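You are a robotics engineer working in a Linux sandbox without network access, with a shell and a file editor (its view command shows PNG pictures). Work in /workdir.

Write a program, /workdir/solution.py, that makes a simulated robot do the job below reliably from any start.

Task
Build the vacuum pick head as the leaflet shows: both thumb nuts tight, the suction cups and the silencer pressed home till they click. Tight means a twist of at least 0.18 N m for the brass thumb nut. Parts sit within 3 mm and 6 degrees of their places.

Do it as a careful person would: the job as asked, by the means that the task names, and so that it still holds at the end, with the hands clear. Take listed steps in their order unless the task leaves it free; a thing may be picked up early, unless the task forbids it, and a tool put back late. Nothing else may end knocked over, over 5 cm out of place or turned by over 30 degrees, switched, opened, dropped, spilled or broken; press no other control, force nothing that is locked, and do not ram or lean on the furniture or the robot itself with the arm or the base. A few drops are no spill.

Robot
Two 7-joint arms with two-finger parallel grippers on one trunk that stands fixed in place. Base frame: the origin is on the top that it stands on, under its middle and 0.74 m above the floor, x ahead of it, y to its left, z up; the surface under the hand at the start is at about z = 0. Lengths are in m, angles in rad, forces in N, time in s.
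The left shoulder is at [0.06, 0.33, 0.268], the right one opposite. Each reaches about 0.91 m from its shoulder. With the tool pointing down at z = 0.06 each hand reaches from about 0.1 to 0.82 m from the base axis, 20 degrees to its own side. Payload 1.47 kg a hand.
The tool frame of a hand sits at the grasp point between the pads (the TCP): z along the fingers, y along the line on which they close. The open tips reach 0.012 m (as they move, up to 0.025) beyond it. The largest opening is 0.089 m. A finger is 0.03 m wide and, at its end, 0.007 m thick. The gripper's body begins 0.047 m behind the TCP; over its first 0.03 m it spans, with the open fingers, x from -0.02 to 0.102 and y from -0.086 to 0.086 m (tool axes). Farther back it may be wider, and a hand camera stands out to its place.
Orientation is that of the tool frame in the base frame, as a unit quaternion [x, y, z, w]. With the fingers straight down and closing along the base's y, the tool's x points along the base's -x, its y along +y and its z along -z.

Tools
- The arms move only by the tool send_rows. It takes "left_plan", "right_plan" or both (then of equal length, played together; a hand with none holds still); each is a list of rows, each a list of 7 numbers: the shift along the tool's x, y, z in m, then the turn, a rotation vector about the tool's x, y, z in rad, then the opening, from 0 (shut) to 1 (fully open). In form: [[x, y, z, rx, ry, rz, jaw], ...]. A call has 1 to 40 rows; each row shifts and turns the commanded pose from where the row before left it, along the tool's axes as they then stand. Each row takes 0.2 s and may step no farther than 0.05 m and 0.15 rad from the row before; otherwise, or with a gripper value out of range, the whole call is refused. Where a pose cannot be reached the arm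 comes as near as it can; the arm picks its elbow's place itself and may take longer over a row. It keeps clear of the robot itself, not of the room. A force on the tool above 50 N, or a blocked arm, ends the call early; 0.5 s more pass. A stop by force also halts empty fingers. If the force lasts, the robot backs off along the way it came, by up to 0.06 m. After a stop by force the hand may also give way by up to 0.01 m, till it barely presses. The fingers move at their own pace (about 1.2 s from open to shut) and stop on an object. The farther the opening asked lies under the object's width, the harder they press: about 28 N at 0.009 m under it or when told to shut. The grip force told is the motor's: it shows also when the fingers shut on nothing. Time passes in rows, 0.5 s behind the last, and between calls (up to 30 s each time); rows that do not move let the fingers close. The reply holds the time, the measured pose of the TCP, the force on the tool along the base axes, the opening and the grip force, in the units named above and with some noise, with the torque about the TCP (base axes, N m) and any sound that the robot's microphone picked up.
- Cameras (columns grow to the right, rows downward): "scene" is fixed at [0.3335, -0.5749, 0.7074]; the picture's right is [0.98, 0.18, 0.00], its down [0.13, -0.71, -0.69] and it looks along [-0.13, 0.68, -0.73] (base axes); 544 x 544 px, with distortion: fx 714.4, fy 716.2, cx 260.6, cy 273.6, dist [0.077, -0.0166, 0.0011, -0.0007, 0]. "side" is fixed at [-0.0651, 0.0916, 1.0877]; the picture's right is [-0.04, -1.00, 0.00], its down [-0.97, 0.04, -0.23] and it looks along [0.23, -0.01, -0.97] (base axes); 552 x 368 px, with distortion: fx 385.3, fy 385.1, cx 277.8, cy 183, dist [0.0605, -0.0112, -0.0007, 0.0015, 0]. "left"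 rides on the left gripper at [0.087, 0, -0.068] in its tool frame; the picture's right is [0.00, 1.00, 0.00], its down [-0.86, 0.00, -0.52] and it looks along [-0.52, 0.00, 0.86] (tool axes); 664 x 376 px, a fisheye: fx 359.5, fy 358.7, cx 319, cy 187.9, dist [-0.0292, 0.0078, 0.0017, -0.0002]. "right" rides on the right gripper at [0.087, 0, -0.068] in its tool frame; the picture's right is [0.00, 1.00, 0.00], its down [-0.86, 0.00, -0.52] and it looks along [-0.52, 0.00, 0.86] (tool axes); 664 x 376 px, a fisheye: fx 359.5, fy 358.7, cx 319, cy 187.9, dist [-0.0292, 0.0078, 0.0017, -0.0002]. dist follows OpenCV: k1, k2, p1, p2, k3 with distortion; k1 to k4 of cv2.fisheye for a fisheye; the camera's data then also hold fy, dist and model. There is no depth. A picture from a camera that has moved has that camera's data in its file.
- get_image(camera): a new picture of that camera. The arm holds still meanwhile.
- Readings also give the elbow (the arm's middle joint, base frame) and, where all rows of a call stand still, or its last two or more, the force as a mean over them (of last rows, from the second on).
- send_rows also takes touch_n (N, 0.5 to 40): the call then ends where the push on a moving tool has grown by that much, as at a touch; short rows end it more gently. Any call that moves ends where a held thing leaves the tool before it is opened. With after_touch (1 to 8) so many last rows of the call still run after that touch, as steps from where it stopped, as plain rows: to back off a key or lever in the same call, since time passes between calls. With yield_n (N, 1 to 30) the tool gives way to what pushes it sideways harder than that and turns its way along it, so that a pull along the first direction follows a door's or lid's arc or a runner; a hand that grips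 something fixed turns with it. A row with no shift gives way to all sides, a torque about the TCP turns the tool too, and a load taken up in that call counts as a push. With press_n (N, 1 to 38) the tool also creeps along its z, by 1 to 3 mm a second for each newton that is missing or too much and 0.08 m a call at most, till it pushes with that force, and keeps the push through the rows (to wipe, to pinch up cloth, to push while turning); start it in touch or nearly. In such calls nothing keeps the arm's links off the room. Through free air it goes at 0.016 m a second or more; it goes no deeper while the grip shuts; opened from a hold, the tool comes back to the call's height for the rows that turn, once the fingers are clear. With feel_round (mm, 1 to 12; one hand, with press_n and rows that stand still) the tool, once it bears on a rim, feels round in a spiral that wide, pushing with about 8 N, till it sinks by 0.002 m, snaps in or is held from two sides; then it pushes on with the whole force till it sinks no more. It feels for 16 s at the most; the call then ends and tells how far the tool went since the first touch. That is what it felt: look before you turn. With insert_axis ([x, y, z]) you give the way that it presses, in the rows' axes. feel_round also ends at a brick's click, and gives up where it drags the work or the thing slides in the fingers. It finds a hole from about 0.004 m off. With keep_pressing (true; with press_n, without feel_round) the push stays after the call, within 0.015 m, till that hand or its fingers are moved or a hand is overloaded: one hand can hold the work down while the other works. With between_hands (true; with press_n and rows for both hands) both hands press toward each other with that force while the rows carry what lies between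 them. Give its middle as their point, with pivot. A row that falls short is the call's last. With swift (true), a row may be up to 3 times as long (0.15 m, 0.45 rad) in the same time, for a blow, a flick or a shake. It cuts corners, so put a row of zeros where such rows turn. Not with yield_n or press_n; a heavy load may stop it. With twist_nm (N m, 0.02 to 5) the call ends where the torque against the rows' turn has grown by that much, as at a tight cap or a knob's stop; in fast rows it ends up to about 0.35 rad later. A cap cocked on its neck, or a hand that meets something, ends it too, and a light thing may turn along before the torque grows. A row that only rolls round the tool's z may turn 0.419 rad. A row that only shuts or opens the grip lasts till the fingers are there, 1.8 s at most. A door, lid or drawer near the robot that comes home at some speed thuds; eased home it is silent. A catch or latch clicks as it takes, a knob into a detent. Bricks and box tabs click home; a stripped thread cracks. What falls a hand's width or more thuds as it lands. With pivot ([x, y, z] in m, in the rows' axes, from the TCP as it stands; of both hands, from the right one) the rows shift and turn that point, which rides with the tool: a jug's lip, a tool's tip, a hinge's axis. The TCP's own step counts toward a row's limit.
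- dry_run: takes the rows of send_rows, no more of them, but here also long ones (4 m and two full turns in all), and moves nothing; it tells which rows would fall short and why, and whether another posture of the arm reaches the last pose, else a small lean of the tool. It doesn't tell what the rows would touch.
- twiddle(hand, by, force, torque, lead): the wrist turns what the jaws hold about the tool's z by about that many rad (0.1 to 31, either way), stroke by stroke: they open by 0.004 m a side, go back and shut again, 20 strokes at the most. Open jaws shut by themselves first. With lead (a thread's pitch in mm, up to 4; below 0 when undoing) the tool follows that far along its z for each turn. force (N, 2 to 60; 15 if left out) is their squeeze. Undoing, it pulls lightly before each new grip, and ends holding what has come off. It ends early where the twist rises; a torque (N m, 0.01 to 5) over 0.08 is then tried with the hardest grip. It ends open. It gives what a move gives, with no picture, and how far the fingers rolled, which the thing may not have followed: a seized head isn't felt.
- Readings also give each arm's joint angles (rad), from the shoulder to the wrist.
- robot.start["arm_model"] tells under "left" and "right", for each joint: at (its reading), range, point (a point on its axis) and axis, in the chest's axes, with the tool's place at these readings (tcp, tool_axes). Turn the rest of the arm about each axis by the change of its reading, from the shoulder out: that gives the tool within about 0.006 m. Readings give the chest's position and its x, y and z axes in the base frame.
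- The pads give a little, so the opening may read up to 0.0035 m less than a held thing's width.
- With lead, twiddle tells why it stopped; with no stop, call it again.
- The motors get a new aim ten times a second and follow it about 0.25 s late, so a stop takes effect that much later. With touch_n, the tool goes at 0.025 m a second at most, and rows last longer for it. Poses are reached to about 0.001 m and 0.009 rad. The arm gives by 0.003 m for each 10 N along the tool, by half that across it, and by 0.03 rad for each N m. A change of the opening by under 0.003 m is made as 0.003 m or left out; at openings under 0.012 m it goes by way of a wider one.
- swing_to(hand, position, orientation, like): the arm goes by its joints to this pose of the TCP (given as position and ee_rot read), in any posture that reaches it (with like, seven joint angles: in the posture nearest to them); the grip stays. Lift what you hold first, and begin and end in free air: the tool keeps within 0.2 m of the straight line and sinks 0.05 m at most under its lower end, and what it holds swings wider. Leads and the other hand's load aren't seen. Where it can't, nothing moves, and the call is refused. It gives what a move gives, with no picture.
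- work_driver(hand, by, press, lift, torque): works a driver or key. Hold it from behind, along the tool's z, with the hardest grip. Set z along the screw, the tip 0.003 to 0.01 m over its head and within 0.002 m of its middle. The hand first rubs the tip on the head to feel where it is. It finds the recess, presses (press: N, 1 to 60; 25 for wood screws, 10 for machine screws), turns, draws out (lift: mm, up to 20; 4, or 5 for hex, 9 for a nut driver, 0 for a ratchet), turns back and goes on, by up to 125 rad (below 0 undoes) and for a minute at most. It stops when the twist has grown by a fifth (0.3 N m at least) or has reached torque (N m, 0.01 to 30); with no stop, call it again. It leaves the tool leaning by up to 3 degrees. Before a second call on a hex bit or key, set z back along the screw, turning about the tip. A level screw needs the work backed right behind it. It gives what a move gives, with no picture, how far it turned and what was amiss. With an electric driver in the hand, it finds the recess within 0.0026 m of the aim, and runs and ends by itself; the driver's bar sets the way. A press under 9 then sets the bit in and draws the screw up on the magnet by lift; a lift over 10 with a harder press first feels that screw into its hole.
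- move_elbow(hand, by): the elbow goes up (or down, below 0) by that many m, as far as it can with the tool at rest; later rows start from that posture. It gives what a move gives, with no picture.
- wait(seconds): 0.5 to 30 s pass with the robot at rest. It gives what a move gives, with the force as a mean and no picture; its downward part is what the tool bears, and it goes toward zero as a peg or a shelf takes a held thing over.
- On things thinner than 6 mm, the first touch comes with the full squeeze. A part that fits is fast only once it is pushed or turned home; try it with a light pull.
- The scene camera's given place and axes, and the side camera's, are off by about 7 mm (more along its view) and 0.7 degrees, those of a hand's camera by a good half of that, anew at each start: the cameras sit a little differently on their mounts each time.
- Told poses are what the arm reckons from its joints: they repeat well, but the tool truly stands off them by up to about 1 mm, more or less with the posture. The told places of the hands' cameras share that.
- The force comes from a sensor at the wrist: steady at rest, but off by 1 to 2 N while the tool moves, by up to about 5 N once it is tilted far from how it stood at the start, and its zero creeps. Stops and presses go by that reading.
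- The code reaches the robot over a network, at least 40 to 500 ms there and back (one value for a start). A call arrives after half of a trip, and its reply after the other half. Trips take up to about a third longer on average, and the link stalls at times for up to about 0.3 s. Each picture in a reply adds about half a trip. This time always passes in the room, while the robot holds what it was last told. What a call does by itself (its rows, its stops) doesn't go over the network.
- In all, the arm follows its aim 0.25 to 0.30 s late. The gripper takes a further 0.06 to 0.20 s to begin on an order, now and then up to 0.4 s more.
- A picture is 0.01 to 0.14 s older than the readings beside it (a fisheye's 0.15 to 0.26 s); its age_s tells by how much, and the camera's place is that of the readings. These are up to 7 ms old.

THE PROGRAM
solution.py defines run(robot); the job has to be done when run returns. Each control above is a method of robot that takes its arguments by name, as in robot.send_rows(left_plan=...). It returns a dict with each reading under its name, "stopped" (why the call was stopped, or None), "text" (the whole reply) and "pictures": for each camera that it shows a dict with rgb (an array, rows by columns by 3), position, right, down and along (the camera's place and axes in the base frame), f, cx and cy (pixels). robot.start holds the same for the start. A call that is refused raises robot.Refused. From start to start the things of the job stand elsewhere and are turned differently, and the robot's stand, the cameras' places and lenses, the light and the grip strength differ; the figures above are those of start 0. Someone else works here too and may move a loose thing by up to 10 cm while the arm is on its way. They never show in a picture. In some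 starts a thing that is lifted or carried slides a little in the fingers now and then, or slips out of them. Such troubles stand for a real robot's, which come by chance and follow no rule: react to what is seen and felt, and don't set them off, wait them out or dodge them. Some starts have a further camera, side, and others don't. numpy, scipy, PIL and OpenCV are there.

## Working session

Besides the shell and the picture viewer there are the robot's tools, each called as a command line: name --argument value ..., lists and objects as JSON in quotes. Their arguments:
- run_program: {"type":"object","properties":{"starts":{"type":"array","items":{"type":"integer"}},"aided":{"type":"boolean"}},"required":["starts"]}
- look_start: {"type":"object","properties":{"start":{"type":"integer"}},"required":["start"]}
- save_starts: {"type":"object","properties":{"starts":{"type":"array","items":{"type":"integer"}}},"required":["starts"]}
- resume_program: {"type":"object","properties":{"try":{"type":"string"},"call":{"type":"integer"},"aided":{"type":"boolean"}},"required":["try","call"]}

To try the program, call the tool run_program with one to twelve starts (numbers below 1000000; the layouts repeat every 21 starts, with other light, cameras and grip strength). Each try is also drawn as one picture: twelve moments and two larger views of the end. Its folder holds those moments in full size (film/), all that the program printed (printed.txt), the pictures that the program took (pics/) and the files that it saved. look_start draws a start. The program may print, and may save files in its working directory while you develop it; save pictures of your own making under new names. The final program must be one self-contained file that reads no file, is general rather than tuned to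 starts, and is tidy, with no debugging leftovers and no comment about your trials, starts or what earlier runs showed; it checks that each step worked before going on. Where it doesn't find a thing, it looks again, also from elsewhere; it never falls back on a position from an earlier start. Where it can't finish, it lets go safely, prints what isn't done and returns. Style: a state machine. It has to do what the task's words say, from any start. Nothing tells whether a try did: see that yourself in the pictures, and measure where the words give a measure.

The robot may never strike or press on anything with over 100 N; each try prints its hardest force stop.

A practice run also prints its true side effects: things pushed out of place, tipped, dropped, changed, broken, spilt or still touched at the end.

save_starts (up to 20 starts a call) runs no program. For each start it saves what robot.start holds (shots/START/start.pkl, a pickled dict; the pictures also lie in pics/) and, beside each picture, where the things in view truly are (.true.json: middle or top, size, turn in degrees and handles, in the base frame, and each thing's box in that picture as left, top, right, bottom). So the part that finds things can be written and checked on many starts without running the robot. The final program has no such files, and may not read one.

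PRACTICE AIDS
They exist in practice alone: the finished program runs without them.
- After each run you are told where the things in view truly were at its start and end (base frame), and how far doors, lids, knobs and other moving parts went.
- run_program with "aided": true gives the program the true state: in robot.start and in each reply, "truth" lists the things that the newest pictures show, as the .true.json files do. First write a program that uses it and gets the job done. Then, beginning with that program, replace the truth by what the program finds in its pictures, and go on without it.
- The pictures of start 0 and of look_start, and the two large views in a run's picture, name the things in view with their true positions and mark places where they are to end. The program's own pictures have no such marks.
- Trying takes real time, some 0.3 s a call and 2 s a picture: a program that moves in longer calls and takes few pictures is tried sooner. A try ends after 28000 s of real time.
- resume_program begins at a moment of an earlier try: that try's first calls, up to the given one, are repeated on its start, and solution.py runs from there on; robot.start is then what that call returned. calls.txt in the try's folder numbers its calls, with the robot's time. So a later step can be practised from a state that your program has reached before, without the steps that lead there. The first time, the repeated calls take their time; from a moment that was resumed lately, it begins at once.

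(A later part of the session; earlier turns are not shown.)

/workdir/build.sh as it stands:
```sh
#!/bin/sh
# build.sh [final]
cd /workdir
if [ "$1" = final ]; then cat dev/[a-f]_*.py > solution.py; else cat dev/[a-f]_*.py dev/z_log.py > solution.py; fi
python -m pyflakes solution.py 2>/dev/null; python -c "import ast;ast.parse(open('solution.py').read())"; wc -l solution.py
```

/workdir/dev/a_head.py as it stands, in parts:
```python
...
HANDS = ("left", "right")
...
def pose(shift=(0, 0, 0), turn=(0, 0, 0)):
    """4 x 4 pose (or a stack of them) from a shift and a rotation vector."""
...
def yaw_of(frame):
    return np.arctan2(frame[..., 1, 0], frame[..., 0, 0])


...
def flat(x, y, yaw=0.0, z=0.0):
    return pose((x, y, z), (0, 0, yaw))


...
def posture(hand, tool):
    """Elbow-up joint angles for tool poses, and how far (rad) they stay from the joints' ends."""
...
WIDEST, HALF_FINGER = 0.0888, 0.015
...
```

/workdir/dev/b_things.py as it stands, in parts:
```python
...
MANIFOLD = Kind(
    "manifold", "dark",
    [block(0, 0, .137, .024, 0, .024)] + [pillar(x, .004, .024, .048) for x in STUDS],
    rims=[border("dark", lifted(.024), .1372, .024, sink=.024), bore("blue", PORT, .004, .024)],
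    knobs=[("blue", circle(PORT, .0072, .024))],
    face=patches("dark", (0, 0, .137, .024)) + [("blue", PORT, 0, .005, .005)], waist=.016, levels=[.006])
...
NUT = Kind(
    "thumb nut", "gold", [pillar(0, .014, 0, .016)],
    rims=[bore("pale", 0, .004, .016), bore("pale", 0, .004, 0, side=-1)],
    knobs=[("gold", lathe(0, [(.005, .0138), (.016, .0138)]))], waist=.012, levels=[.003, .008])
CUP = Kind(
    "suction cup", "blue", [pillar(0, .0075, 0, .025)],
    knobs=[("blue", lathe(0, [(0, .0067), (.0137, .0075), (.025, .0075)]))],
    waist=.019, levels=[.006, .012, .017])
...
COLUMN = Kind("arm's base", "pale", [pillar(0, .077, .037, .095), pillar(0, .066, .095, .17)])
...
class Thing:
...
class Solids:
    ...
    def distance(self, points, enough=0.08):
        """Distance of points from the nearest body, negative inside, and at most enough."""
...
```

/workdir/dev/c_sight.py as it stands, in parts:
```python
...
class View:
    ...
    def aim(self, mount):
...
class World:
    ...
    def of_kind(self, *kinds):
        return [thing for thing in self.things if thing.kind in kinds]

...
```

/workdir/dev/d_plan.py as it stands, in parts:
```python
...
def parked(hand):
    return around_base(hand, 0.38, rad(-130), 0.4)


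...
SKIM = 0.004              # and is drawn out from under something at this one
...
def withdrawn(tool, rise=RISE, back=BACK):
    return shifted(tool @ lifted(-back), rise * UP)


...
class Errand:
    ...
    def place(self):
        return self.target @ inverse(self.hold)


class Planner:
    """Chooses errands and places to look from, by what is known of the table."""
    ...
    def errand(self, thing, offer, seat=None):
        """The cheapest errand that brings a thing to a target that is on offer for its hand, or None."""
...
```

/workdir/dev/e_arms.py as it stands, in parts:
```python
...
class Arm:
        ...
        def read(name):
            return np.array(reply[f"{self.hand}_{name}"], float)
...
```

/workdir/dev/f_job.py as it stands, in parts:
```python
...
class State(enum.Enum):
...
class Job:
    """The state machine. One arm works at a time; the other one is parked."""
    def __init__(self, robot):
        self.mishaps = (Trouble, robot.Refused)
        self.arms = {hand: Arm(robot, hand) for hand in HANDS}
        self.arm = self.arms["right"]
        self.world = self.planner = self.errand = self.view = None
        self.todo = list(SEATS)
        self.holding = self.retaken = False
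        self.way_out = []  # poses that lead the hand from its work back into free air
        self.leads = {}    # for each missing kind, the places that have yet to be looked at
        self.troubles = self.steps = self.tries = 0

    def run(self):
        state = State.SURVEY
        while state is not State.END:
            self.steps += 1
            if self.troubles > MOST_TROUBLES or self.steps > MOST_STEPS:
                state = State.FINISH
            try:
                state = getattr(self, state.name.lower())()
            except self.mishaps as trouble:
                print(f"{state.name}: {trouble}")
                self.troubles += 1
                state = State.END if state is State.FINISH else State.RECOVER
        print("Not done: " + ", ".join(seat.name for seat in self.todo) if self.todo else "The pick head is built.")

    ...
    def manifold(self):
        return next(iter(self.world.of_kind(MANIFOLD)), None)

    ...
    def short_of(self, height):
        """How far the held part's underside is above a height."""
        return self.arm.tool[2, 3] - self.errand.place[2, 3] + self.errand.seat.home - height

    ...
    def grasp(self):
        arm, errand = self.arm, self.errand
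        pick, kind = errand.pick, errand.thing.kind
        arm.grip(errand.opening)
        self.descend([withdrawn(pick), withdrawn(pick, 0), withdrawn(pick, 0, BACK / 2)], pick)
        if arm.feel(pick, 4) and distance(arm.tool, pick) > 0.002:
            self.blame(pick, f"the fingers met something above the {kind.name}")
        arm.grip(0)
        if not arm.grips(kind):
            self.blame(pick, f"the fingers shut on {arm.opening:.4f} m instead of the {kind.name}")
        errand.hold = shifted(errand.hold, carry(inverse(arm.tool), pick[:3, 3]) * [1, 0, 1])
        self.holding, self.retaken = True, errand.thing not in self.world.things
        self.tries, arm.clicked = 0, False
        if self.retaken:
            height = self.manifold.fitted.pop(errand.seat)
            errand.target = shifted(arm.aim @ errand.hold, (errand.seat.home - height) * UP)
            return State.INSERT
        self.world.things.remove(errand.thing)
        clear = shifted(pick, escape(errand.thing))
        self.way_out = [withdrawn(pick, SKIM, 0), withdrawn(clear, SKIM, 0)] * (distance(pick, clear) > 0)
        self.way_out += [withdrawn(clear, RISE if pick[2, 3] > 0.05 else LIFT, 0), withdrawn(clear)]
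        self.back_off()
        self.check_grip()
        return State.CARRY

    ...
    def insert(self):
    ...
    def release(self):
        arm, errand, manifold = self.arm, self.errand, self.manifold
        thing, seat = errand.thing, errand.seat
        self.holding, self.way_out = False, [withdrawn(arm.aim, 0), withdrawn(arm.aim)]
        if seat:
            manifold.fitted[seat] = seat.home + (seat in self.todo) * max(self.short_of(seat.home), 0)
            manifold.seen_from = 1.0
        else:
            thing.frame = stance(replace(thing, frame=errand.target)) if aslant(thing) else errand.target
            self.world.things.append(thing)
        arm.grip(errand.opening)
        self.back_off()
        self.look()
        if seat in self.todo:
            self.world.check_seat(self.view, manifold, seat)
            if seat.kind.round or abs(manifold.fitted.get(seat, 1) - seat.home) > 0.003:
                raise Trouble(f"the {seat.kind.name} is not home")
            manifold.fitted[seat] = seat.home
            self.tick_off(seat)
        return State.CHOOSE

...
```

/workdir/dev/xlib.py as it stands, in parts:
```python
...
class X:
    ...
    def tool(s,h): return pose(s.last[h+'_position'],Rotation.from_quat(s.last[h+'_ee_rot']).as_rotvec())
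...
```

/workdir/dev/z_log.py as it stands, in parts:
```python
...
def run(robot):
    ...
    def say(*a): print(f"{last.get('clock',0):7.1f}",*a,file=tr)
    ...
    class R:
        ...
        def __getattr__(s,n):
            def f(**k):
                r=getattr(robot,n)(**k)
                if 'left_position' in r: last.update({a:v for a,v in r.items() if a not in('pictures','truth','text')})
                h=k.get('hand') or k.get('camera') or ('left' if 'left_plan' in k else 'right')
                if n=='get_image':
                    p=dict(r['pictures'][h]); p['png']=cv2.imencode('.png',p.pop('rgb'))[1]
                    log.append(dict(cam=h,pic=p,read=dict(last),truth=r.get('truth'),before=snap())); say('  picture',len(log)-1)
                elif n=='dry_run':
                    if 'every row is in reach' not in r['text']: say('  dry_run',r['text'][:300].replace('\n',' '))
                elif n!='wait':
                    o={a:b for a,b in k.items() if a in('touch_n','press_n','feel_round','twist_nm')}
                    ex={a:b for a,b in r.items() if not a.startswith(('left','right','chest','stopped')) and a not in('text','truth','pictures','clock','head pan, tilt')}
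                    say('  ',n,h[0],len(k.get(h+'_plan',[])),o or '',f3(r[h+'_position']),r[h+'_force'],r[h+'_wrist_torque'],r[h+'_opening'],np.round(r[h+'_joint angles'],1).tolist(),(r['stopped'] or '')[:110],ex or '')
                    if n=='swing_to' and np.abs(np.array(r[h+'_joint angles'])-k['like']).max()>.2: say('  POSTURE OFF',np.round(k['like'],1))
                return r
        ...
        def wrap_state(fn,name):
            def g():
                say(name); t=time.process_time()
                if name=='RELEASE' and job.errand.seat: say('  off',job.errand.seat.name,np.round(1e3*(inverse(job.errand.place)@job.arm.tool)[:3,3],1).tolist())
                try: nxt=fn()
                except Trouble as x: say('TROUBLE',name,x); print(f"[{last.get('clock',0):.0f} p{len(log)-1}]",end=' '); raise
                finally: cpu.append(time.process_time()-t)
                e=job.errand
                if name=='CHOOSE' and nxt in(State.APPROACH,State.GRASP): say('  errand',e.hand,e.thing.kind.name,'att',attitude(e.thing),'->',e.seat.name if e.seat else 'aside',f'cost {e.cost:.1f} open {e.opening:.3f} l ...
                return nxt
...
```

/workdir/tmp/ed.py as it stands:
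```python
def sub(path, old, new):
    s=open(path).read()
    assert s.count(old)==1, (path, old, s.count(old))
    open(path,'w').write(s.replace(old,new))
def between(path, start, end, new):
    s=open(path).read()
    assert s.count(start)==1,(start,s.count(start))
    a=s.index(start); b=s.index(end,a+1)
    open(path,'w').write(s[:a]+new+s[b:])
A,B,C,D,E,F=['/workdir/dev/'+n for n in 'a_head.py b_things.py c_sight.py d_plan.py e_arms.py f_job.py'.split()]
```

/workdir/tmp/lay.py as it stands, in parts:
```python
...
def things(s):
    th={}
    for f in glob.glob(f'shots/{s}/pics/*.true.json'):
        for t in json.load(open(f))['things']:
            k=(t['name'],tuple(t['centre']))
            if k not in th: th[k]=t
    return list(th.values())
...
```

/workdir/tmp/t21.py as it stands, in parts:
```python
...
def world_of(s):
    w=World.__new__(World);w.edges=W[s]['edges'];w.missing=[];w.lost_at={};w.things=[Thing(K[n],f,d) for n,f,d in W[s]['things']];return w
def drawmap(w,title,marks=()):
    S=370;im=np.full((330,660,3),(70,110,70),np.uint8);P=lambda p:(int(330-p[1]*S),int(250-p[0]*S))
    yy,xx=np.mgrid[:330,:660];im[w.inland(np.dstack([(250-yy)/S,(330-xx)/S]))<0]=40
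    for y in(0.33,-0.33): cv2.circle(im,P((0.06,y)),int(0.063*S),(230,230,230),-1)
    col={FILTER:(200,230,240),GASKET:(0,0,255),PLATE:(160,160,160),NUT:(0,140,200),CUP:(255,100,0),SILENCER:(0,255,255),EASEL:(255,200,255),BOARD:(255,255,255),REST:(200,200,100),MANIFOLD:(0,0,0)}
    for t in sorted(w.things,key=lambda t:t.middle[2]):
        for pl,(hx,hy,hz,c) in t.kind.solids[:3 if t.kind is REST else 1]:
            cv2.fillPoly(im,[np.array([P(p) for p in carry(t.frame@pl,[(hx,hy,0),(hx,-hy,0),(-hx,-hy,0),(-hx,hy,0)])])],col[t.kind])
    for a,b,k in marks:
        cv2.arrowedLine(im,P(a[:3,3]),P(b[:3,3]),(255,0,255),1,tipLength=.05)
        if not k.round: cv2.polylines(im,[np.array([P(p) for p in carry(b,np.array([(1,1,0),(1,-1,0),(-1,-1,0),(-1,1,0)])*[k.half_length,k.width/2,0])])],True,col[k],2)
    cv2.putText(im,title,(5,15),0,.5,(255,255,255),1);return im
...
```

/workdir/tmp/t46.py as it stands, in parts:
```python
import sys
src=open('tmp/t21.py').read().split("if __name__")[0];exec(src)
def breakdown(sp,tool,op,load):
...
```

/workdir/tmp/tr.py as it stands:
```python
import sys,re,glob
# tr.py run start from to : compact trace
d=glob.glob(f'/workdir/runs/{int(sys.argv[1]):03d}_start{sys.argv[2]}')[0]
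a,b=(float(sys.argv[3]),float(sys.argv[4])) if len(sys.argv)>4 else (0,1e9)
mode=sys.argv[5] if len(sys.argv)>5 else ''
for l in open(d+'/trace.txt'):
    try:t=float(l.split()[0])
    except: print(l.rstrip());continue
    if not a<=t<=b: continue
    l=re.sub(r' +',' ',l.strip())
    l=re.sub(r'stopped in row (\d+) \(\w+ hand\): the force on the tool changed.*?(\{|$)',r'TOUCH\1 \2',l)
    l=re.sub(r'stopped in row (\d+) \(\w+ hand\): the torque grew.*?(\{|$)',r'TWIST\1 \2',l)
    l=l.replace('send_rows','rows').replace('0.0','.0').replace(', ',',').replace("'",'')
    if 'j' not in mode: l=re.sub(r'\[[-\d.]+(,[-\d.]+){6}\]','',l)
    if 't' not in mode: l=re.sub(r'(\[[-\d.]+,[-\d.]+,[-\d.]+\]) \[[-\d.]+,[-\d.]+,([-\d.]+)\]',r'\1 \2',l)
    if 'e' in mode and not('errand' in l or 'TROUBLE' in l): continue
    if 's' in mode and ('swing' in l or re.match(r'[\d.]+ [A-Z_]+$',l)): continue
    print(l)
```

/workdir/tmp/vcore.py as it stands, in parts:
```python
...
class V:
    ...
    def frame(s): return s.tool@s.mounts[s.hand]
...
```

```bash
cd /workdir && export OMP_NUM_THREADS=1; python - <<'EOF'
import sys; sys.path.insert(0,'tmp')
from ed import *
sub(F,'''[withdrawn(pick, SKIM, 0), withdrawn(clear, SKIM, 0)] * (distance(pick, clear) > 0)''','''[withdrawn(pick, SKIM, 0), withdrawn(clear, SKIM, 0)] if distance(pick, clear) else []''')
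sub(F,'''        self.mishaps = (Trouble, robot.Refused)
''','')
sub(F,'except self.mishaps as trouble:','except Exception as trouble:')
sub('dev/z_log.py','''                except Trouble as x: say('TROUBLE',name,x); print(f"[{last.get('clock',0):.0f} p{len(log)-1}]",end=' '); raise
''','''                except Exception as x:
                    say('TROUBLE',name,x); print(f"[{last.get('clock',0):.0f} p{len(log)-1}]",end=' ')
                    if not isinstance(x,(Trouble,robot.Refused)):
                        traceback.print_exc(file=tr); fr=traceback.extract_tb(x.__traceback__)[-1]; print('BUG',fr.name,fr.lineno,end=' '); job.troubles+=5
                    raise
''')
EOF
cat > tmp/smoke.py <<'EOF'
# stand-in robot: runs the state machine with oracle sight and a toy contact model, to catch code errors
import sys
exec(open('tmp/t21.py').read().split("def drawmap")[0])
import traceback,random
class Fake:
    class Refused(Exception): pass
    def __init__(s,seed):
        s.r=random.Random(seed);s.T={h:parked(h) for h in HANDS};s.aim=dict(s.T);s.w={h:WIDEST for h in HANDS};s.job=None;s.n=0;s.heard=None;s.turned=0;s.slipped=False;s.p=float(os.environ.get('P',0));s.floor=None
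        s.start=s.reply()
    def reply(s,stop=None):
        d={'stopped':stop,'text':'every row is in reach','heard':s.heard};s.heard=None;s.n+=1
        for h in HANDS:
            T=s.aim[h].copy();f=np.zeros(3);j=s.job
            if j and j.arm.hand==h and s.level() is not None and T[2,3]<s.level(): f[2]=(s.level()-T[2,3])/.00045;T[2,3]=s.level()
            op=s.w[h] or (0 if s.slipped else j.errand.thing.kind.width)
            d.update({h+'_position':T[:3,3],h+'_ee_rot':Rotation.from_matrix(T[:3,:3]).as_quat(),h+'_joint angles':posture(h,T)[0],h+'_opening':op,h+'_force':f,h+'_wrist_torque':[0,0,.35*(s.turned>37)]})
            if f[2]>22 and s.floor is None and s.r.random()>s.p: d['heard']='snap'
        return d
    def level(s):
        j=s.job;e=j.errand
        if not(j.holding and e.target is not None and np.linalg.norm(e.place[:2,3]-s.aim[e.hand][:2,3])<.01): return None
        return e.place[2,3]+((e.seat.sunk if s.floor is None else e.seat.entry)-e.seat.home if e.seat else 0)
    def dry_run(s,**k): return s.reply()
    def wait(s,seconds): return s.reply()
    def swing_to(s,hand,position,orientation,like):
        if s.r.random()<s.p/3: raise s.Refused('no')
        s.aim[hand]=pose(position,Rotation.from_quat(orientation).as_rotvec());s.turned=0;s.floor=1 if s.r.random()<2*s.p else None
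        if s.job.holding and s.r.random()<s.p/3: s.slipped=True;return s.reply('left the tool')
        return s.reply()
    def send_rows(s,touch_n=None,twist_nm=None,feel_round=None,press_n=None,insert_axis=None,**k):
        (key,rows),=k.items();h=key.split('_')[0];assert 1<=len(rows)<=40,len(rows)
        for r in rows:
            assert np.linalg.norm(r[:3])<=.05 and(np.linalg.norm(r[3:6])<=.15 or np.linalg.norm(r[3:5])==0 and abs(r[5])<=.419) and 0<=r[6]<=1,r
            s.aim[h]=s.aim[h]@pose(r[:3],r[3:6]);s.w[h]=r[6]*WIDEST;s.slipped&=r[6]==0
            if r[6]==0 and r[5]>0: s.turned+=r[5]
            if twist_nm and s.turned>37: return s.reply('torque')
            if touch_n and s.level() is not None and s.aim[h][2,3]<s.level(): s.aim[h][2,3]=s.level();return s.reply('touch')
        if feel_round and s.r.random()>s.p: s.floor=None;s.aim[h][2,3]=s.level();return s.reply('sank')
        return s.reply()
def go(n):
    R=Fake(n);j=R.job=Job(R)
    def survey():
        j.world=world_of(n%21+21);j.planner=Planner(j.world,j.arm)
        for k,c in((NUT,2),(CUP,5)):
            for i in range(c-len(j.world.of_kind(k))): j.world.things.append(Thing(k,flat(.3,-.05*i-.1*(k is NUT))))
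        lose=j.world.lose
        def lose2(t):
            lose(t);j.world.missing=[];R.lost.append(Thing(t.kind,flat(.3,R.r.uniform(-.1,.1),1.)if t.kind is not MANIFOLD else flat(*t.frame[:2,3],yaw_of(t.frame))))
        R.lost=[];j.world.lose=lose2;j.world.check_seat=lambda *a:None
        return State.CHOOSE
    def look():
        j.view=A();j.view.tool=j.arm.tool;j.view.eye=j.arm.tool[:3,3];j.view.shows=lambda p,s:np.ones(len(p),bool)
        if j.state=='search': j.world.things+=R.lost;R.lost=[]
        for t in j.world.things: t.fresh=True
    j.survey=survey;j.look=look
    for st in State:
        if st is State.END: continue
        def w(fn,name):
            def g():
                j.state=name
                try: return fn()
                except(Trouble,R.Refused): raise
                except Exception: traceback.print_exc();os._exit(1)
            return g
        setattr(j,st.name.lower(),w(getattr(j,st.name.lower()),st.name.lower()))
    j.run();print(n,'calls',R.n)
for a in sys.argv[1:]: go(int(a))
EOF
./build.sh; (python tmp/smoke.py 6 16 > /tmp/o1 2>&1 & P=0.15 python tmp/smoke.py 7 0 > /tmp/o2 2>&1; wait); tail -n 40 /tmp/o1 /tmp/o2 | cut -c1-200
```

```text
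2131 solution.py
==> /tmp/o1 <==
RELEASE: the filter is not home
The pick head is built.
6 calls 271
RELEASE: the filter is not home
The pick head is built.
16 calls 297

==> /tmp/o2 <==
RELEASE: the filter is not home
CARRY: the suction cup is not in the fingers
The pick head is built.
7 calls 297
RELEASE: the filter is not home
The pick head is built.
0 calls 331
```

```bash
cd /workdir && export OMP_NUM_THREADS=1; python - <<'EOF'
import sys; sys.path.insert(0,'tmp')
from ed import *
sub(F,'''            manifold.fitted[seat] = seat.home + (seat in self.todo) * max(self.short_of(seat.home), 0)
            manifold.seen_from = 1.0
''','''            stuck = seat in self.todo and self.short_of(seat.sunk) > 0.003
            manifold.fitted[seat], manifold.seen_from = seat.home + stuck * self.short_of(seat.home), 1.0
''')
EOF
./build.sh; (P=0.3 python tmp/smoke.py 6 > /tmp/o1 2>&1 & P=0.4 python tmp/smoke.py 7 > /tmp/o2 2>&1; wait); tail -n 40 /tmp/o1 /tmp/o2 | cut -c1-200
```

```text
2131 solution.py
==> /tmp/o1 <==
CARRY: the thumb nut is not in the fingers
CARRY: the suction cup is not in the fingers
INSERT: the suction cup does not find its way in
INSERT: the suction cup does not find its way in
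The pick head is built.
6 calls 339

==> /tmp/o2 <==
CARRY: the manifold is not in the fingers
CHOOSE: there is no way to bring the manifold to a place fit for the work
CHOOSE: there is no way to bring the manifold to a place fit for the work
CHOOSE: there is no way to bring the manifold to a place fit for the work
CHOOSE: there is no way to bring the manifold to a place fit for the work
CHOOSE: there is no way to bring the manifold to a place fit for the work
CHOOSE: there is no way to bring the manifold to a place fit for the work
CHOOSE: there is no way to bring the manifold to a place fit for the work
CHOOSE: there is no way to bring the manifold to a place fit for the work
CHOOSE: there is no way to bring the manifold to a place fit for the work
CHOOSE: there is no way to bring the manifold to a place fit for the work
CHOOSE: there is no way to bring the manifold to a place fit for the work
CHOOSE: there is no way to bring the manifold to a place fit for the work
CHOOSE: there is no way to bring the manifold to a place fit for the work
CHOOSE: there is no way to bring the manifold to a place fit for the work
Not done: filter in its pocket, gasket over the studs, cup plate over the studs, thumb nut 1 tight, thumb nut 2 tight, suction cup 1 clicked home, suction cup 2 clicked home, suction cup 3 clicked hom
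7 calls 28
```

run_program --starts '[6,7,9,14,15,17,18,19,20,3]' --aided true

```text
start 6: the program ran to its end; ended at 736 s after 468 calls; force stops 0; side effects: none; picture: runs/016_start6/film.png
truly, at the start (base frame, m): sintered filter middle [0.035, -0.128, 0.007], turned 7.0 degrees; hard gasket middle [0.293, -0.499, 0.016], turned 62.0 degrees; cup plate middle [0.195, -0.507, 0.022], turned -89.0 degrees; brass thumb nut middle [0.204, 0.027, 0.008], turned -144.0 degrees; brass thumb nut middle [0.278, -0.133, 0.008], turned -70.0 degrees; suction cup middle [0.278, -0.057, 0.012], turned -41.0 degrees; suction cup middle [0.259, 0.048, 0.012], turned 85.0 degrees; suction cup middle [0.337, -0.094, 0.012], turned 139.0 degrees; suction cup middle [0.295, 0.156, 0.012], turned 36.0 degrees; suction cup middle [0.28, 0.241, 0.012], turned -163.0 degrees; plug-in silencer middle [0.217, 0.158, 0.02], turned 79.0 degrees; plate rest middle [0.253, -0.478, 0.007], turned 62.0 degrees; vacuum manifold middle [0.19, -0.185, 0.024], turned 90.0 degrees
truly, at the end (base frame, m): sintered filter middle [-0.025, -0.597, 0.021], turned 180.0 degrees; hard gasket middle [-0.024, -0.596, 0.026], turned 0.0 degrees; cup plate middle [-0.023, -0.596, 0.038], turned 180.0 degrees; brass thumb nut middle [0.073, -0.597, 0.044], turned 146.0 degrees; brass thumb nut middle [-0.121, -0.597, 0.044], turned -166.0 degrees; suction cup middle [-0.048, -0.596, 0.052], turned -152.0 degrees; suction cup middle [-0.023, -0.596, 0.052], turned -66.0 degrees; suction cup middle [-0.073, -0.596, 0.052], turned 31.0 degrees; suction cup middle [0.002, -0.596, 0.052], turned -114.0 degrees; suction cup middle [0.027, -0.596, 0.052], turned 45.0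 degrees; plug-in silencer middle [0.122, -0.597, 0.035], turned 65.0 degrees; vacuum manifold middle [0.0, -0.597, 0.024], turned 0.0 degrees; dispenser pump middle [0.065, 0.76, 0.064], turned 90.0 degrees
[75 p8] GRASP: a move was cut short
The pick head is built.
clock 736.4 pictures 45 cpu 33

start 7: the program ran to its end; ended at 719 s after 478 calls; force stops 0; side effects: none; picture: runs/016_start7/film.png
truly, at the start (base frame, m): sintered filter middle [0.061, -0.722, 0.007], turned 42.0 degrees; hard gasket middle [0.134, 0.056, 0.016], turned -90.0 degrees; cup plate middle [0.277, 0.012, 0.01], turned 114.0 degrees; brass thumb nut middle [0.059, -0.192, 0.008], turned 71.0 degrees; brass thumb nut middle [0.277, -0.403, 0.008], turned -101.0 degrees; suction cup middle [0.085, -0.624, 0.012], turned -37.0 degrees; suction cup middle [0.237, -0.767, 0.012], turned 132.0 degrees; suction cup middle [0.291, -0.285, 0.012], turned 50.0 degrees; suction cup middle [0.107, -0.563, 0.012], turned 164.0 degrees; suction cup middle [0.229, -0.337, 0.012], turned -133.0 degrees; plug-in silencer middle [0.139, -0.601, 0.02], turned 59.0 degrees; pick head leaflet middle [0.515, -0.228, 0.133], turned -82.0 degrees; plate rest middle [0.179, 0.056, 0.007], turned -90.0 degrees; peg board middle [0.25, -0.575, 0.011], turned -90.0 degrees
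truly, at the end (base frame, m): sintered filter middle [0.295, -0.198, 0.021], turned 135.0 degrees; hard gasket middle [0.296, -0.198, 0.026], turned 136.0 degrees; cup plate middle [0.295, -0.198, 0.038], turned 136.0 degrees; brass thumb nut middle [0.227, -0.13, 0.044], turned 69.0 degrees; brass thumb nut middle [0.365, -0.266, 0.044], turned -163.0 degrees; suction cup middle [0.277, -0.181, 0.052], turned -27.0 degrees; suction cup middle [0.259, -0.163, 0.052], turned 149.0 degrees; suction cup middle [0.331, -0.233, 0.052], turned 52.0 degrees; suction cup middle [0.295, -0.198, 0.052], turned 151.0 degrees; suction cup middle [0.313, -0.216, 0.052], turned -177.0 degrees; plug-in silencer middle [0.192, -0.096, 0.035], turned 88.0 degrees
[138 p14] CARRY: the gasket is not in the fingers
[143 p15] CHOOSE: there is no way to bring a gasket to its seat
[252 p27] CARRY: the manifold does not show clearly
The pick head is built.
clock 718.9 pictures 54 cpu 59

start 9: the program ran to its end; ended at 321 s after 187 calls; force stops 0; side effects: none; picture: runs/016_start9/film.png
truly, at the start (base frame, m): sintered filter middle [0.351, -0.102, 0.007], turned 60.0 degrees; hard gasket middle [0.147, 0.57, 0.016], turned -92.0 degrees; cup plate middle [0.245, 0.531, 0.024], turned 78.0 degrees; brass thumb nut middle [0.11, 0.032, 0.008], turned -51.0 degrees; brass thumb nut middle [0.136, -0.032, 0.008], turned -165.0 degrees; suction cup middle [0.349, 0.204, 0.012], turned 151.0 degrees; suction cup middle [0.223, -0.172, 0.012], turned 50.0 degrees; suction cup middle [-0.037, 0.121, 0.012], turned -118.0 degrees; suction cup middle [0.203, -0.068, 0.012], turned -90.0 degrees; suction cup middle [0.338, -0.112, 0.025], turned -102.0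 degrees; plug-in silencer middle [0.136, -0.226, 0.02], turned -114.0 degrees; pick head leaflet middle [0.496, 0.334, 0.133], turned -86.0 degrees; peg board middle [0.257, -0.062, 0.011], turned -90.0 degrees; vacuum manifold middle [0.16, 0.235, 0.024], turned -90.0 degrees
truly, at the end (base frame, m): sintered filter middle [0.308, 0.142, 0.021], turned 120.0 degrees; hard gasket middle [0.276, 0.122, 0.016], turned -61.0 degrees; cup plate middle [0.245, 0.531, 0.024], turned 78.0 degrees; brass thumb nut middle [0.11, 0.032, 0.008], turned -51.0 degrees; brass thumb nut middle [0.136, -0.032, 0.008], turned -165.0 degrees; suction cup middle [0.324, 0.201, 0.008], turned -88.0 degrees; suction cup middle [0.223, -0.172, 0.012], turned 50.0 degrees; suction cup middle [-0.037, 0.121, 0.012], turned -118.0 degrees; suction cup middle [0.203, -0.068, 0.012], turned -90.0 degrees; suction cup middle [0.399, -0.14, 0.012], turned -117.0 degrees; plug-in silencer middle [0.136, -0.226, 0.02], turned -114.0 degrees
[180 p17] CARRY: the gasket is not in the fingers
[199 p19] GRASP: a move was cut short
[235 p23] INSERT: a move was cut short
[250 p26] CHOOSE: there is no way to bring a gasket to its seat
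[256 p27] CHOOSE: there is no way to bring a gasket to its seat
[261 p28] CHOOSE: there is no way to bring a gasket to its seat
[267 p29] CHOOSE: there is no way to bring a gasket to its seat
[273 p30] CHOOSE: there is no way to bring a gasket to its seat
[279 p31] CHOOSE: there is no way to bring a gasket to its seat
[284 p32] CHOOSE: there is no way to bring a gasket to its seat
[290 p33] CHOOSE: there is no way to bring a gasket to its seat
[296 p34] CHOOSE: there is no way to bring a gasket to its seat
[301 p35] CHOOSE: there is no way to bring a gasket to its seat
[307 p36] CHOOSE: there is no way to bring a gasket to its seat
[312 p37] CHOOSE: there is no way to bring a gasket to its seat
Not done: gasket over the studs, cup plate over the studs, thumb nut 1 tight, thumb nut 2 tight, suction cup 1 clicked home, suction cup 2 clicked home, suction cup 3 clicked home, suction cup 4 clicked home, suction cup 5 clicked home, silencer clicked home
clock 320.4 pictures 38 cpu 65

start 14: the program ran to its end; ended at 922 s after 579 calls; force stops 0; side effects: none; picture: runs/016_start14/film.png
truly, at the start (base frame, m): sintered filter middle [0.208, 0.075, 0.007], turned -121.0 degrees; hard gasket middle [0.285, -0.48, 0.016], turned 98.0 degrees; cup plate middle [0.196, -0.492, 0.024], turned 98.0 degrees; brass thumb nut middle [0.032, -0.136, 0.008], turned 113.0 degrees; brass thumb nut middle [0.26, -0.045, 0.008], turned 4.0 degrees; suction cup middle [0.165, -0.021, 0.012], turned 132.0 degrees; suction cup middle [0.282, -0.215, 0.012], turned -89.0 degrees; suction cup middle [0.016, 0.104, 0.012], turned 21.0 degrees; suction cup middle [0.14, 0.137, 0.012], turned -147.0 degrees; suction cup middle [0.3, 0.008, 0.012], turned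 55.0 degrees; plug-in silencer middle [0.171, 0.214, 0.02], turned -117.0 degrees; plate rest middle [0.241, -0.486, 0.007], turned 98.0 degrees; vacuum manifold middle [0.19, -0.185, 0.024], turned 90.0 degrees
truly, at the end (base frame, m): sintered filter middle [0.1, -0.622, 0.021], turned 160.0 degrees; hard gasket middle [0.1, -0.62, 0.026], turned -19.0 degrees; cup plate middle [0.099, -0.62, 0.038], turned 161.0 degrees; brass thumb nut middle [0.008, -0.588, 0.044], turned -177.0 degrees; brass thumb nut middle [0.191, -0.653, 0.044], turned -19.0 degrees; suction cup middle [0.122, -0.628, 0.052], turned 115.0 degrees; suction cup middle [0.146, -0.636, 0.052], turned -95.0 degrees; suction cup middle [0.075, -0.612, 0.052], turned -33.0 degrees; suction cup middle [0.052, -0.603, 0.052], turned 29.0 degrees; suction cup middle [0.099, -0.62, 0.052], turned -124.0 degrees; plug-in silencer middle [-0.038, -0.571, 0.035], turned -121.0 degrees; dispenser pump middle [0.065, 0.76, 0.064], turned 90.0 degrees
[174 p15] RELEASE: a move was cut short
[184 p16] GRASP: the fingers shut on 0.0000 m instead of the gasket
[204 p18] GRASP: the fingers shut on 0.0000 m instead of the gasket
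[215 p20] CHOOSE: the gasket does not show clearly
[260 p22] RELEASE: a move was cut short
[301 p24] RELEASE: a move was cut short
[303 p25] CHOOSE: the gasket does not show clearly
[347 p28] RELEASE: the gasket is not home
[383 p29] RELEASE: a move was cut short
The pick head is built.
clock 921.7 pictures 61 cpu 70

start 15: the program ran to its end; ended at 893 s after 498 calls; force stops 0; side effects: none; picture: runs/016_start15/film.png
truly, at the start (base frame, m): sintered filter middle [0.173, -0.43, 0.007], turned -105.0 degrees; hard gasket middle [0.179, 0.347, 0.016], turned -91.0 degrees; cup plate middle [0.331, 0.389, 0.017], turned -89.0 degrees; brass thumb nut middle [0.082, -0.053, 0.008], turned -31.0 degrees; brass thumb nut middle [0.054, -0.224, 0.008], turned -63.0 degrees; suction cup middle [0.216, -0.268, 0.012], turned 141.0 degrees; suction cup middle [0.294, -0.322, 0.012], turned 36.0 degrees; suction cup middle [0.272, -0.016, 0.012], turned -107.0 degrees; suction cup middle [0.297, -0.093, 0.012], turned 91.0 degrees; suction cup middle [0.009, -0.112, 0.012], turned -158.0 degrees; plug-in silencer middle [0.089, -0.151, 0.02], turned -79.0 degrees; pick head leaflet middle [0.503, -0.035, 0.133], turned -80.0 degrees; peg board middle [0.25, -0.275, 0.011], turned -90.0 degrees; vacuum manifold middle [0.16, 0.035, 0.024], turned -90.0 degrees
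truly, at the end (base frame, m): sintered filter middle [0.159, 0.058, 0.021], turned 91.0 degrees; hard gasket middle [0.159, 0.057, 0.026], turned 90.0 degrees; cup plate middle [0.159, 0.058, 0.038], turned -90.0 degrees; brass thumb nut middle [0.159, 0.155, 0.044], turned -33.0 degrees; brass thumb nut middle [0.159, -0.039, 0.044], turned -96.0 degrees; suction cup middle [0.159, 0.033, 0.052], turned -149.0 degrees; suction cup middle [0.16, 0.008, 0.052], turned 127.0 degrees; suction cup middle [0.159, 0.108, 0.052], turned -91.0 degrees; suction cup middle [0.159, 0.083, 0.052], turned 121.0 degrees; suction cup middle [0.159, 0.058, 0.052], turned -102.0 degrees; plug-in silencer middle [0.159, -0.088, 0.035], turned -64.0 degrees
The pick head is built.
clock 892.4 pictures 53 cpu 57

start 17: the program ran to its end; ended at 1267 s after 778 calls; force stops 0; side effects: none; picture: runs/016_start17/film.png
truly, at the start (base frame, m): sintered filter middle [0.217, 0.207, 0.007], turned 95.0 degrees; hard gasket middle [0.058, 0.548, 0.016], turned -63.0 degrees; cup plate middle [0.171, 0.628, 0.021], turned -58.0 degrees; brass thumb nut middle [0.157, -0.087, 0.008], turned 115.0 degrees; brass thumb nut middle [0.385, -0.162, 0.008], turned 24.0 degrees; suction cup middle [0.247, 0.3, 0.012], turned -128.0 degrees; suction cup middle [0.267, 0.101, 0.012], turned 180.0 degrees; suction cup middle [0.312, 0.056, 0.012], turned -114.0 degrees; suction cup middle [0.267, 0.197, 0.012], turned 151.0 degrees; suction cup middle [0.009, -0.146, 0.012], turned -179.0 degrees; plug-in silencer middle [0.343, -0.041, 0.02], turned 167.0 degrees; pick head leaflet middle [0.404, 0.306, 0.133], turned -90.0 degrees; peg board middle [0.25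, -0.075, 0.011], turned -90.0 degrees; plate rest middle [0.099, 0.568, 0.007], turned -63.0 degrees
truly, at the end (base frame, m): sintered filter middle [0.32, -0.195, 0.021], turned 90.0 degrees; hard gasket middle [0.321, -0.196, 0.026], turned -90.0 degrees; cup plate middle [0.321, -0.196, 0.038], turned -91.0 degrees; brass thumb nut middle [0.319, -0.292, 0.044], turned 33.0 degrees; brass thumb nut middle [0.321, -0.098, 0.044], turned 18.0 degrees; suction cup middle [0.321, -0.221, 0.052], turned -127.0 degrees; suction cup middle [0.321, -0.196, 0.052], turned -151.0 degrees; suction cup middle [0.321, -0.171, 0.052], turned -114.0 degrees; suction cup middle [0.321, -0.246, 0.052], turned -166.0 degrees; suction cup middle [0.321, -0.146, 0.052], turned -121.0 degrees; plug-in silencer middle [0.319, -0.341, 0.035], turned -167.0 degrees
[180 p14] CARRY: the gasket is not in the fingers
[385 p32] SET_DOWN: a move was cut short
[408 p34] SET_DOWN: a move was cut short
[572 p48] SET_DOWN: a move was cut short
[593 p50] GRASP: the fingers met something above the gasket
[611 p52] GRASP: the fingers met something above the gasket
[631 p54] GRASP: the fingers met something above the gasket
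[648 p56] GRASP: the fingers met something above the gasket
The pick head is built.
clock 1267.1 pictures 88 cpu 93

start 18: the program ran to its end; ended at 761 s after 501 calls; force stops 0; side effects: none; picture: runs/016_start18/film.png
truly, at the start (base frame, m): sintered filter middle [0.45, -0.193, 0.007], turned 113.0 degrees; hard gasket middle [0.095, 0.542, 0.016], turned -95.0 degrees; cup plate middle [0.27, 0.508, 0.01], turned -87.0 degrees; brass thumb nut middle [0.086, 0.222, 0.008], turned 91.0 degrees; brass thumb nut middle [0.164, -0.101, 0.008], turned 30.0 degrees; suction cup middle [-0.017, -0.119, 0.012], turned 2.0 degrees; suction cup middle [0.044, 0.088, 0.012], turned -28.0 degrees; suction cup middle [0.228, 0.278, 0.012], turned -9.0 degrees; suction cup middle [0.171, -0.021, 0.012], turned -114.0 degrees; suction cup middle [0.326, 0.057, 0.012], turned 81.0 degrees; plug-in silencer middle [0.1, -0.023, 0.02], turned 155.0 degrees; pick head leaflet middle [0.47, 0.156, 0.133], turned -94.0 degrees; peg board middle [0.25, -0.075, 0.011], turned -90.0 degrees; vacuum manifold middle [0.16, 0.234, 0.024], turned -90.0 degrees; plate rest middle [0.14, 0.539, 0.007], turned -95.0 degrees
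truly, at the end (base frame, m): sintered filter middle [0.353, -0.193, 0.021], turned 105.0 degrees; hard gasket middle [0.353, -0.194, 0.026], turned 105.0 degrees; cup plate middle [0.354, -0.194, 0.038], turned 105.0 degrees; brass thumb nut middle [0.379, -0.288, 0.044], turned -110.0 degrees; brass thumb nut middle [0.328, -0.1, 0.044], turned -19.0 degrees; suction cup middle [0.354, -0.194, 0.052], turned -28.0 degrees; suction cup middle [0.36, -0.218, 0.052], turned -59.0 degrees; suction cup middle [0.367, -0.242, 0.052], turned 83.0 degrees; suction cup middle [0.341, -0.146, 0.052], turned -142.0 degrees; suction cup middle [0.347, -0.17, 0.052], turned 64.0 degrees; plug-in silencer middle [0.392, -0.335, 0.035], turned -99.0 degrees
The pick head is built.
clock 760.6 pictures 47 cpu 41

start 19: the program ran to its end; ended at 1104 s after 667 calls; force stops 0; side effects: none; picture: runs/016_start19/film.png
truly, at the start (base frame, m): sintered filter middle [0.087, 0.634, 0.007], turned -84.0 degrees; hard gasket middle [0.201, -0.105, 0.016], turned 100.0 degrees; cup plate middle [0.327, -0.041, 0.01], turned -83.0 degrees; brass thumb nut middle [-0.008, 0.186, 0.008], turned -156.0 degrees; brass thumb nut middle [0.261, 0.318, 0.008], turned -152.0 degrees; suction cup middle [0.317, 0.614, 0.012], turned 86.0 degrees; suction cup middle [0.247, 0.659, 0.012], turned 94.0 degrees; suction cup middle [0.003, 0.231, 0.012], turned -161.0 degrees; suction cup middle [0.173, 0.637, 0.028], turned 31.0 degrees; suction cup middle [0.137, 0.67, 0.012], turned -82.0 degrees; plug-in silencer middle [0.025, 0.516, 0.02], turned 133.0 degrees; peg board middle [0.186, 0.576, 0.011], turned 87.0 degrees
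truly, at the end (base frame, m): sintered filter middle [0.248, 0.139, 0.021], turned -119.0 degrees; hard gasket middle [0.248, 0.139, 0.026], turned 60.0 degrees; cup plate middle [0.247, 0.138, 0.038], turned -120.0 degrees; brass thumb nut middle [0.299, 0.041, 0.008], turned -13.0 degrees; brass thumb nut middle [0.2, 0.054, 0.044], turned 174.0 degrees; suction cup middle [0.317, 0.614, 0.012], turned 86.0 degrees; suction cup middle [0.247, 0.659, 0.012], turned 94.0 degrees; suction cup middle [0.003, 0.231, 0.012], turned -161.0 degrees; suction cup middle [0.173, 0.637, 0.028], turned 31.0 degrees; suction cup middle [0.137, 0.67, 0.012], turned -82.0 degrees; plug-in silencer middle [0.025, 0.516, 0.02], turned 133.0 degrees
[357 p25] GRASP: a move was cut short
Not done: thumb nut 2 tight, suction cup 1 clicked home, suction cup 2 clicked home, suction cup 3 clicked home, suction cup 4 clicked home, suction cup 5 clicked home, silencer clicked home
clock 1103.9 pictures 89 cpu 196

start 20: the program ran to its end; ended at 857 s after 584 calls; force stops 0; side effects: none; picture: runs/016_start20/film.png
truly, at the start (base frame, m): sintered filter middle [0.022, 0.106, 0.007], turned 147.0 degrees; hard gasket middle [0.121, 0.598, 0.016], turned -103.0 degrees; cup plate middle [0.205, 0.616, 0.024], turned 72.0 degrees; brass thumb nut middle [0.113, -0.19, 0.008], turned 50.0 degrees; brass thumb nut middle [0.211, -0.242, 0.008], turned -116.0 degrees; suction cup middle [0.158, -0.006, 0.012], turned -26.0 degrees; suction cup middle [0.293, 0.236, 0.012], turned 40.0 degrees; suction cup middle [0.329, 0.048, 0.012], turned -47.0 degrees; suction cup middle [0.057, 0.074, 0.025], turned 161.0 degrees; suction cup middle [0.261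, 0.077, 0.028], turned -10.0 degrees; plug-in silencer middle [0.062, -0.072, 0.02], turned 146.0 degrees; pick head leaflet middle [0.515, 0.168, 0.133], turned -89.0 degrees; peg board middle [0.269, -0.021, 0.011], turned -92.0 degrees; plate rest middle [0.164, 0.588, 0.007], turned -103.0 degrees
truly, at the end (base frame, m): sintered filter middle [0.328, -0.112, 0.021], turned 88.0 degrees; hard gasket middle [0.329, -0.11, 0.026], turned 87.0 degrees; cup plate middle [0.329, -0.111, 0.038], turned -93.0 degrees; brass thumb nut middle [0.325, -0.208, 0.044], turned 55.0 degrees; brass thumb nut middle [0.334, -0.014, 0.044], turned -72.0 degrees; suction cup middle [0.329, -0.111, 0.052], turned -28.0 degrees; suction cup middle [0.327, -0.16, 0.052], turned -39.0 degrees; suction cup middle [0.332, -0.061, 0.052], turned -80.0 degrees; suction cup middle [0.328, -0.135, 0.052], turned 160.0 degrees; suction cup middle [0.331, -0.086, 0.052], turned -14.0 degrees; plug-in silencer middle [0.323, -0.257, 0.035], turned -112.0 degrees
[164 p17] CARRY: the gasket is not in the fingers
[181 p19] CARRY: the gasket is not in the fingers
[243 p22] RELEASE: a move was cut short
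[299 p27] RELEASE: the cup plate is not home
[369 p33] GRASP: a move was cut short
The pick head is built.
clock 857.1 pictures 60 cpu 52

start 3: the program ran to its end; ended at 733 s after 421 calls; force stops 0; side effects: none; picture: runs/016_start3/film.png
truly, at the start (base frame, m): sintered filter middle [0.078, 0.139, 0.007], turned -96.0 degrees; hard gasket middle [0.028, 0.544, 0.016], turned -81.0 degrees; cup plate middle [0.197, 0.53, 0.01], turned 126.0 degrees; brass thumb nut middle [0.346, 0.025, 0.008], turned -5.0 degrees; brass thumb nut middle [0.242, 0.197, 0.008], turned -164.0 degrees; suction cup middle [0.026, 0.1, 0.012], turned 113.0 degrees; suction cup middle [0.337, 0.311, 0.012], turned 30.0 degrees; suction cup middle [0.007, 0.183, 0.012], turned -136.0 degrees; suction cup middle [0.207, -0.224, 0.012], turned 1.0 degrees; suction cup middle [0.02, -0.143, 0.012], turned 19.0 degrees; plug-in silencer middle [0.073, -0.02, 0.02], turned -38.0 degrees; pick head leaflet middle [0.53, 0.207, 0.133], turned -98.0 degrees; peg board middle [0.25, -0.075, 0.011], turned -90.0 degrees; vacuum manifold middle [0.16, 0.234, 0.024], turned -90.0 degrees; plate rest middle [0.072, 0.551, 0.007], turned -81.0 degrees
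truly, at the end (base frame, m): sintered filter middle [0.34, -0.203, 0.021], turned -90.0 degrees; hard gasket middle [0.34, -0.204, 0.026], turned -90.0 degrees; cup plate middle [0.34, -0.254, 0.052], turned 89.0 degrees; brass thumb nut middle [0.346, 0.025, 0.008], turned -5.0 degrees; brass thumb nut middle [0.242, 0.197, 0.008], turned -164.0 degrees; suction cup middle [0.026, 0.1, 0.012], turned 113.0 degrees; suction cup middle [0.337, 0.311, 0.012], turned 30.0 degrees; suction cup middle [0.007, 0.183, 0.012], turned -136.0 degrees; suction cup middle [0.207, -0.224, 0.012], turned 1.0 degrees; suction cup middle [0.02, -0.143, 0.012], turned 19.0 degrees; plug-in silencer middle [0.073, -0.02, 0.02], turned -38.0 degrees
[267 p20] RELEASE: the cup plate is not home
[271 p21] CHOOSE: the cup plate does not show clearly
[282 p23] CHOOSE: the cup plate does not show clearly
[292 p25] CHOOSE: the cup plate does not show clearly
[317 p27] CHOOSE: the cup plate does not show clearly
[328 p29] CHOOSE: the cup plate does not show clearly
[338 p31] CHOOSE: the cup plate does not show clearly
[370 p36] CHOOSE: the cup plate does not show clearly
[383 p38] CHOOSE: the cup plate does not show clearly
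[409 p40] GRASP: a move was cut short
Not done: cup plate over the studs, thumb nut 1 tight, thumb nut 2 tight, suction cup 1 clicked home, suction cup 2 clicked home, suction cup 3 clicked home, suction cup 4 clicked home, suction cup 5 clicked home, silencer clicked home
clock 732.7 pictures 97 cpu 114
```

```bash
cd /workdir
for s in 6 9 14 17 19 20 3; do echo "== $s"; python tmp/tr.py 016 $s 0 2000 | grep -B2 "cut short" | grep -v TROUBLE | grep -v '^--' | grep rows | tail -n 12 | cut -c1-210; done 2>&1 | head -70
```

```text
== 6
72.9 rows r 1 [0.1903 -0.1809 .0312] [-0.1,-0.6,0.6] .05 .0479 
74.7 rows r 4 [0.1900 -0.1705 0.1149] [-0.1,0.4,-0.3] .0 .0252  stopped in row 4 (right hand): the held thing left the tool; the commanded pose is now the measured one
== 9
197.5 rows l 1 [0.3410 0.3226 .0233] [.0,.0,0.5] -.01 .048 
199.1 rows l 4 [0.3405 0.3230 0.1075] [-0.4,0.2,-0.3] .01 .0182  stopped in row 4 (left hand): the held thing left the tool; the commanded pose is now the measured one
234.8 rows l 6 [0.3077 0.1419 .0782] [.0,0.1,.0] .01 .0285  stopped in row 6 (left hand): the held thing left the tool; the commanded pose is now the measured one
== 14
172.7 rows r 1 [0.1262 -0.6366 .0484] [-0.3,0.1,0.6] .0 .064 
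174.2 rows r 4 [0.1229 -0.6348 0.1339] [0.1,0.3,0.2] .01 .064 
258.4 rows r 1 [0.1438 -0.6389 .0535] [-0.1,-0.1,.0] -.02 .0644 
259.9 rows r 4 [0.1629 -0.6444 0.1334] [-0.2,0.5,.0] .02 .0644 
299.1 rows r 1 [.0717 -0.6178 .0539] [.0,.0,0.4] .01 .0644 
300.6 rows r 4 [.0519 -0.6110 0.1339] [-0.1,0.3,.0] -.02 .0644 
381.6 rows r 1 [.0701 -0.6129 .0530] [.0,0.2,-0.3] .01 .0644 
383.0 rows r 4 [.0804 -0.6163 0.1363] [-0.2,0.5,0.1] -.01 .0644 
== 17
384.8 rows l 6 [0.2193 0.6806 .0497] [-1.1,-0.5,0.2] -.01 .0181  stopped in row 6 (left hand): the held thing left the tool; the commanded pose is now the measured one
408.1 rows l 6 [0.2188 0.6809 .0443] [-1.2,0.1,1.1] .0 .0351  stopped in row 6 (left hand): the held thing left the tool; the commanded pose is now the measured one
571.5 rows l 6 [0.2189 0.6822 .0773] [-1.6,.0,0.1] -.01 .0157  stopped in row 5 (left hand): the held thing left the tool; the commanded pose is now the measured one
== 19
355.8 rows l 1 [-.0092 0.1812 .0298] [0.2,-0.4,0.1] .01 .0281 
357.4 rows l 4 [-.0121 0.1716 0.1134] [.0,-0.4,0.2] .0 .0  stopped in row 4 (left hand): the held thing left the tool; the commanded pose is now the measured one
== 20
241.7 rows l 1 [0.3314 -.0832 .0492] [-0.3,-0.1,-0.1] -.01 .0643 
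243.2 rows l 4 [0.3321 -.0942 0.1322] [-0.7,0.3,-0.1] -.03 .0643 
367.8 rows l 1 [0.2109 -0.2430 .0323] [-0.3,-0.2,0.1] .01 .0281 
369.2 rows l 4 [0.2106 -0.2423 0.1171] [-0.6,-0.3,-0.5] -.01 .0  stopped in row 4 (left hand): the held thing left the tool; the commanded pose is now the measured one
== 3
407.6 rows r 1 [0.3405 -0.2062 .0644] [-2.4,0.5,1.0] -0.2 .0479 
409.2 rows r 4 [0.3408 -0.2276 0.1368] [-2.4,0.7,0.6] -0.23 .0  stopped in row 4 (right hand): the held thing left the tool; the commanded pose is now the measured one
```

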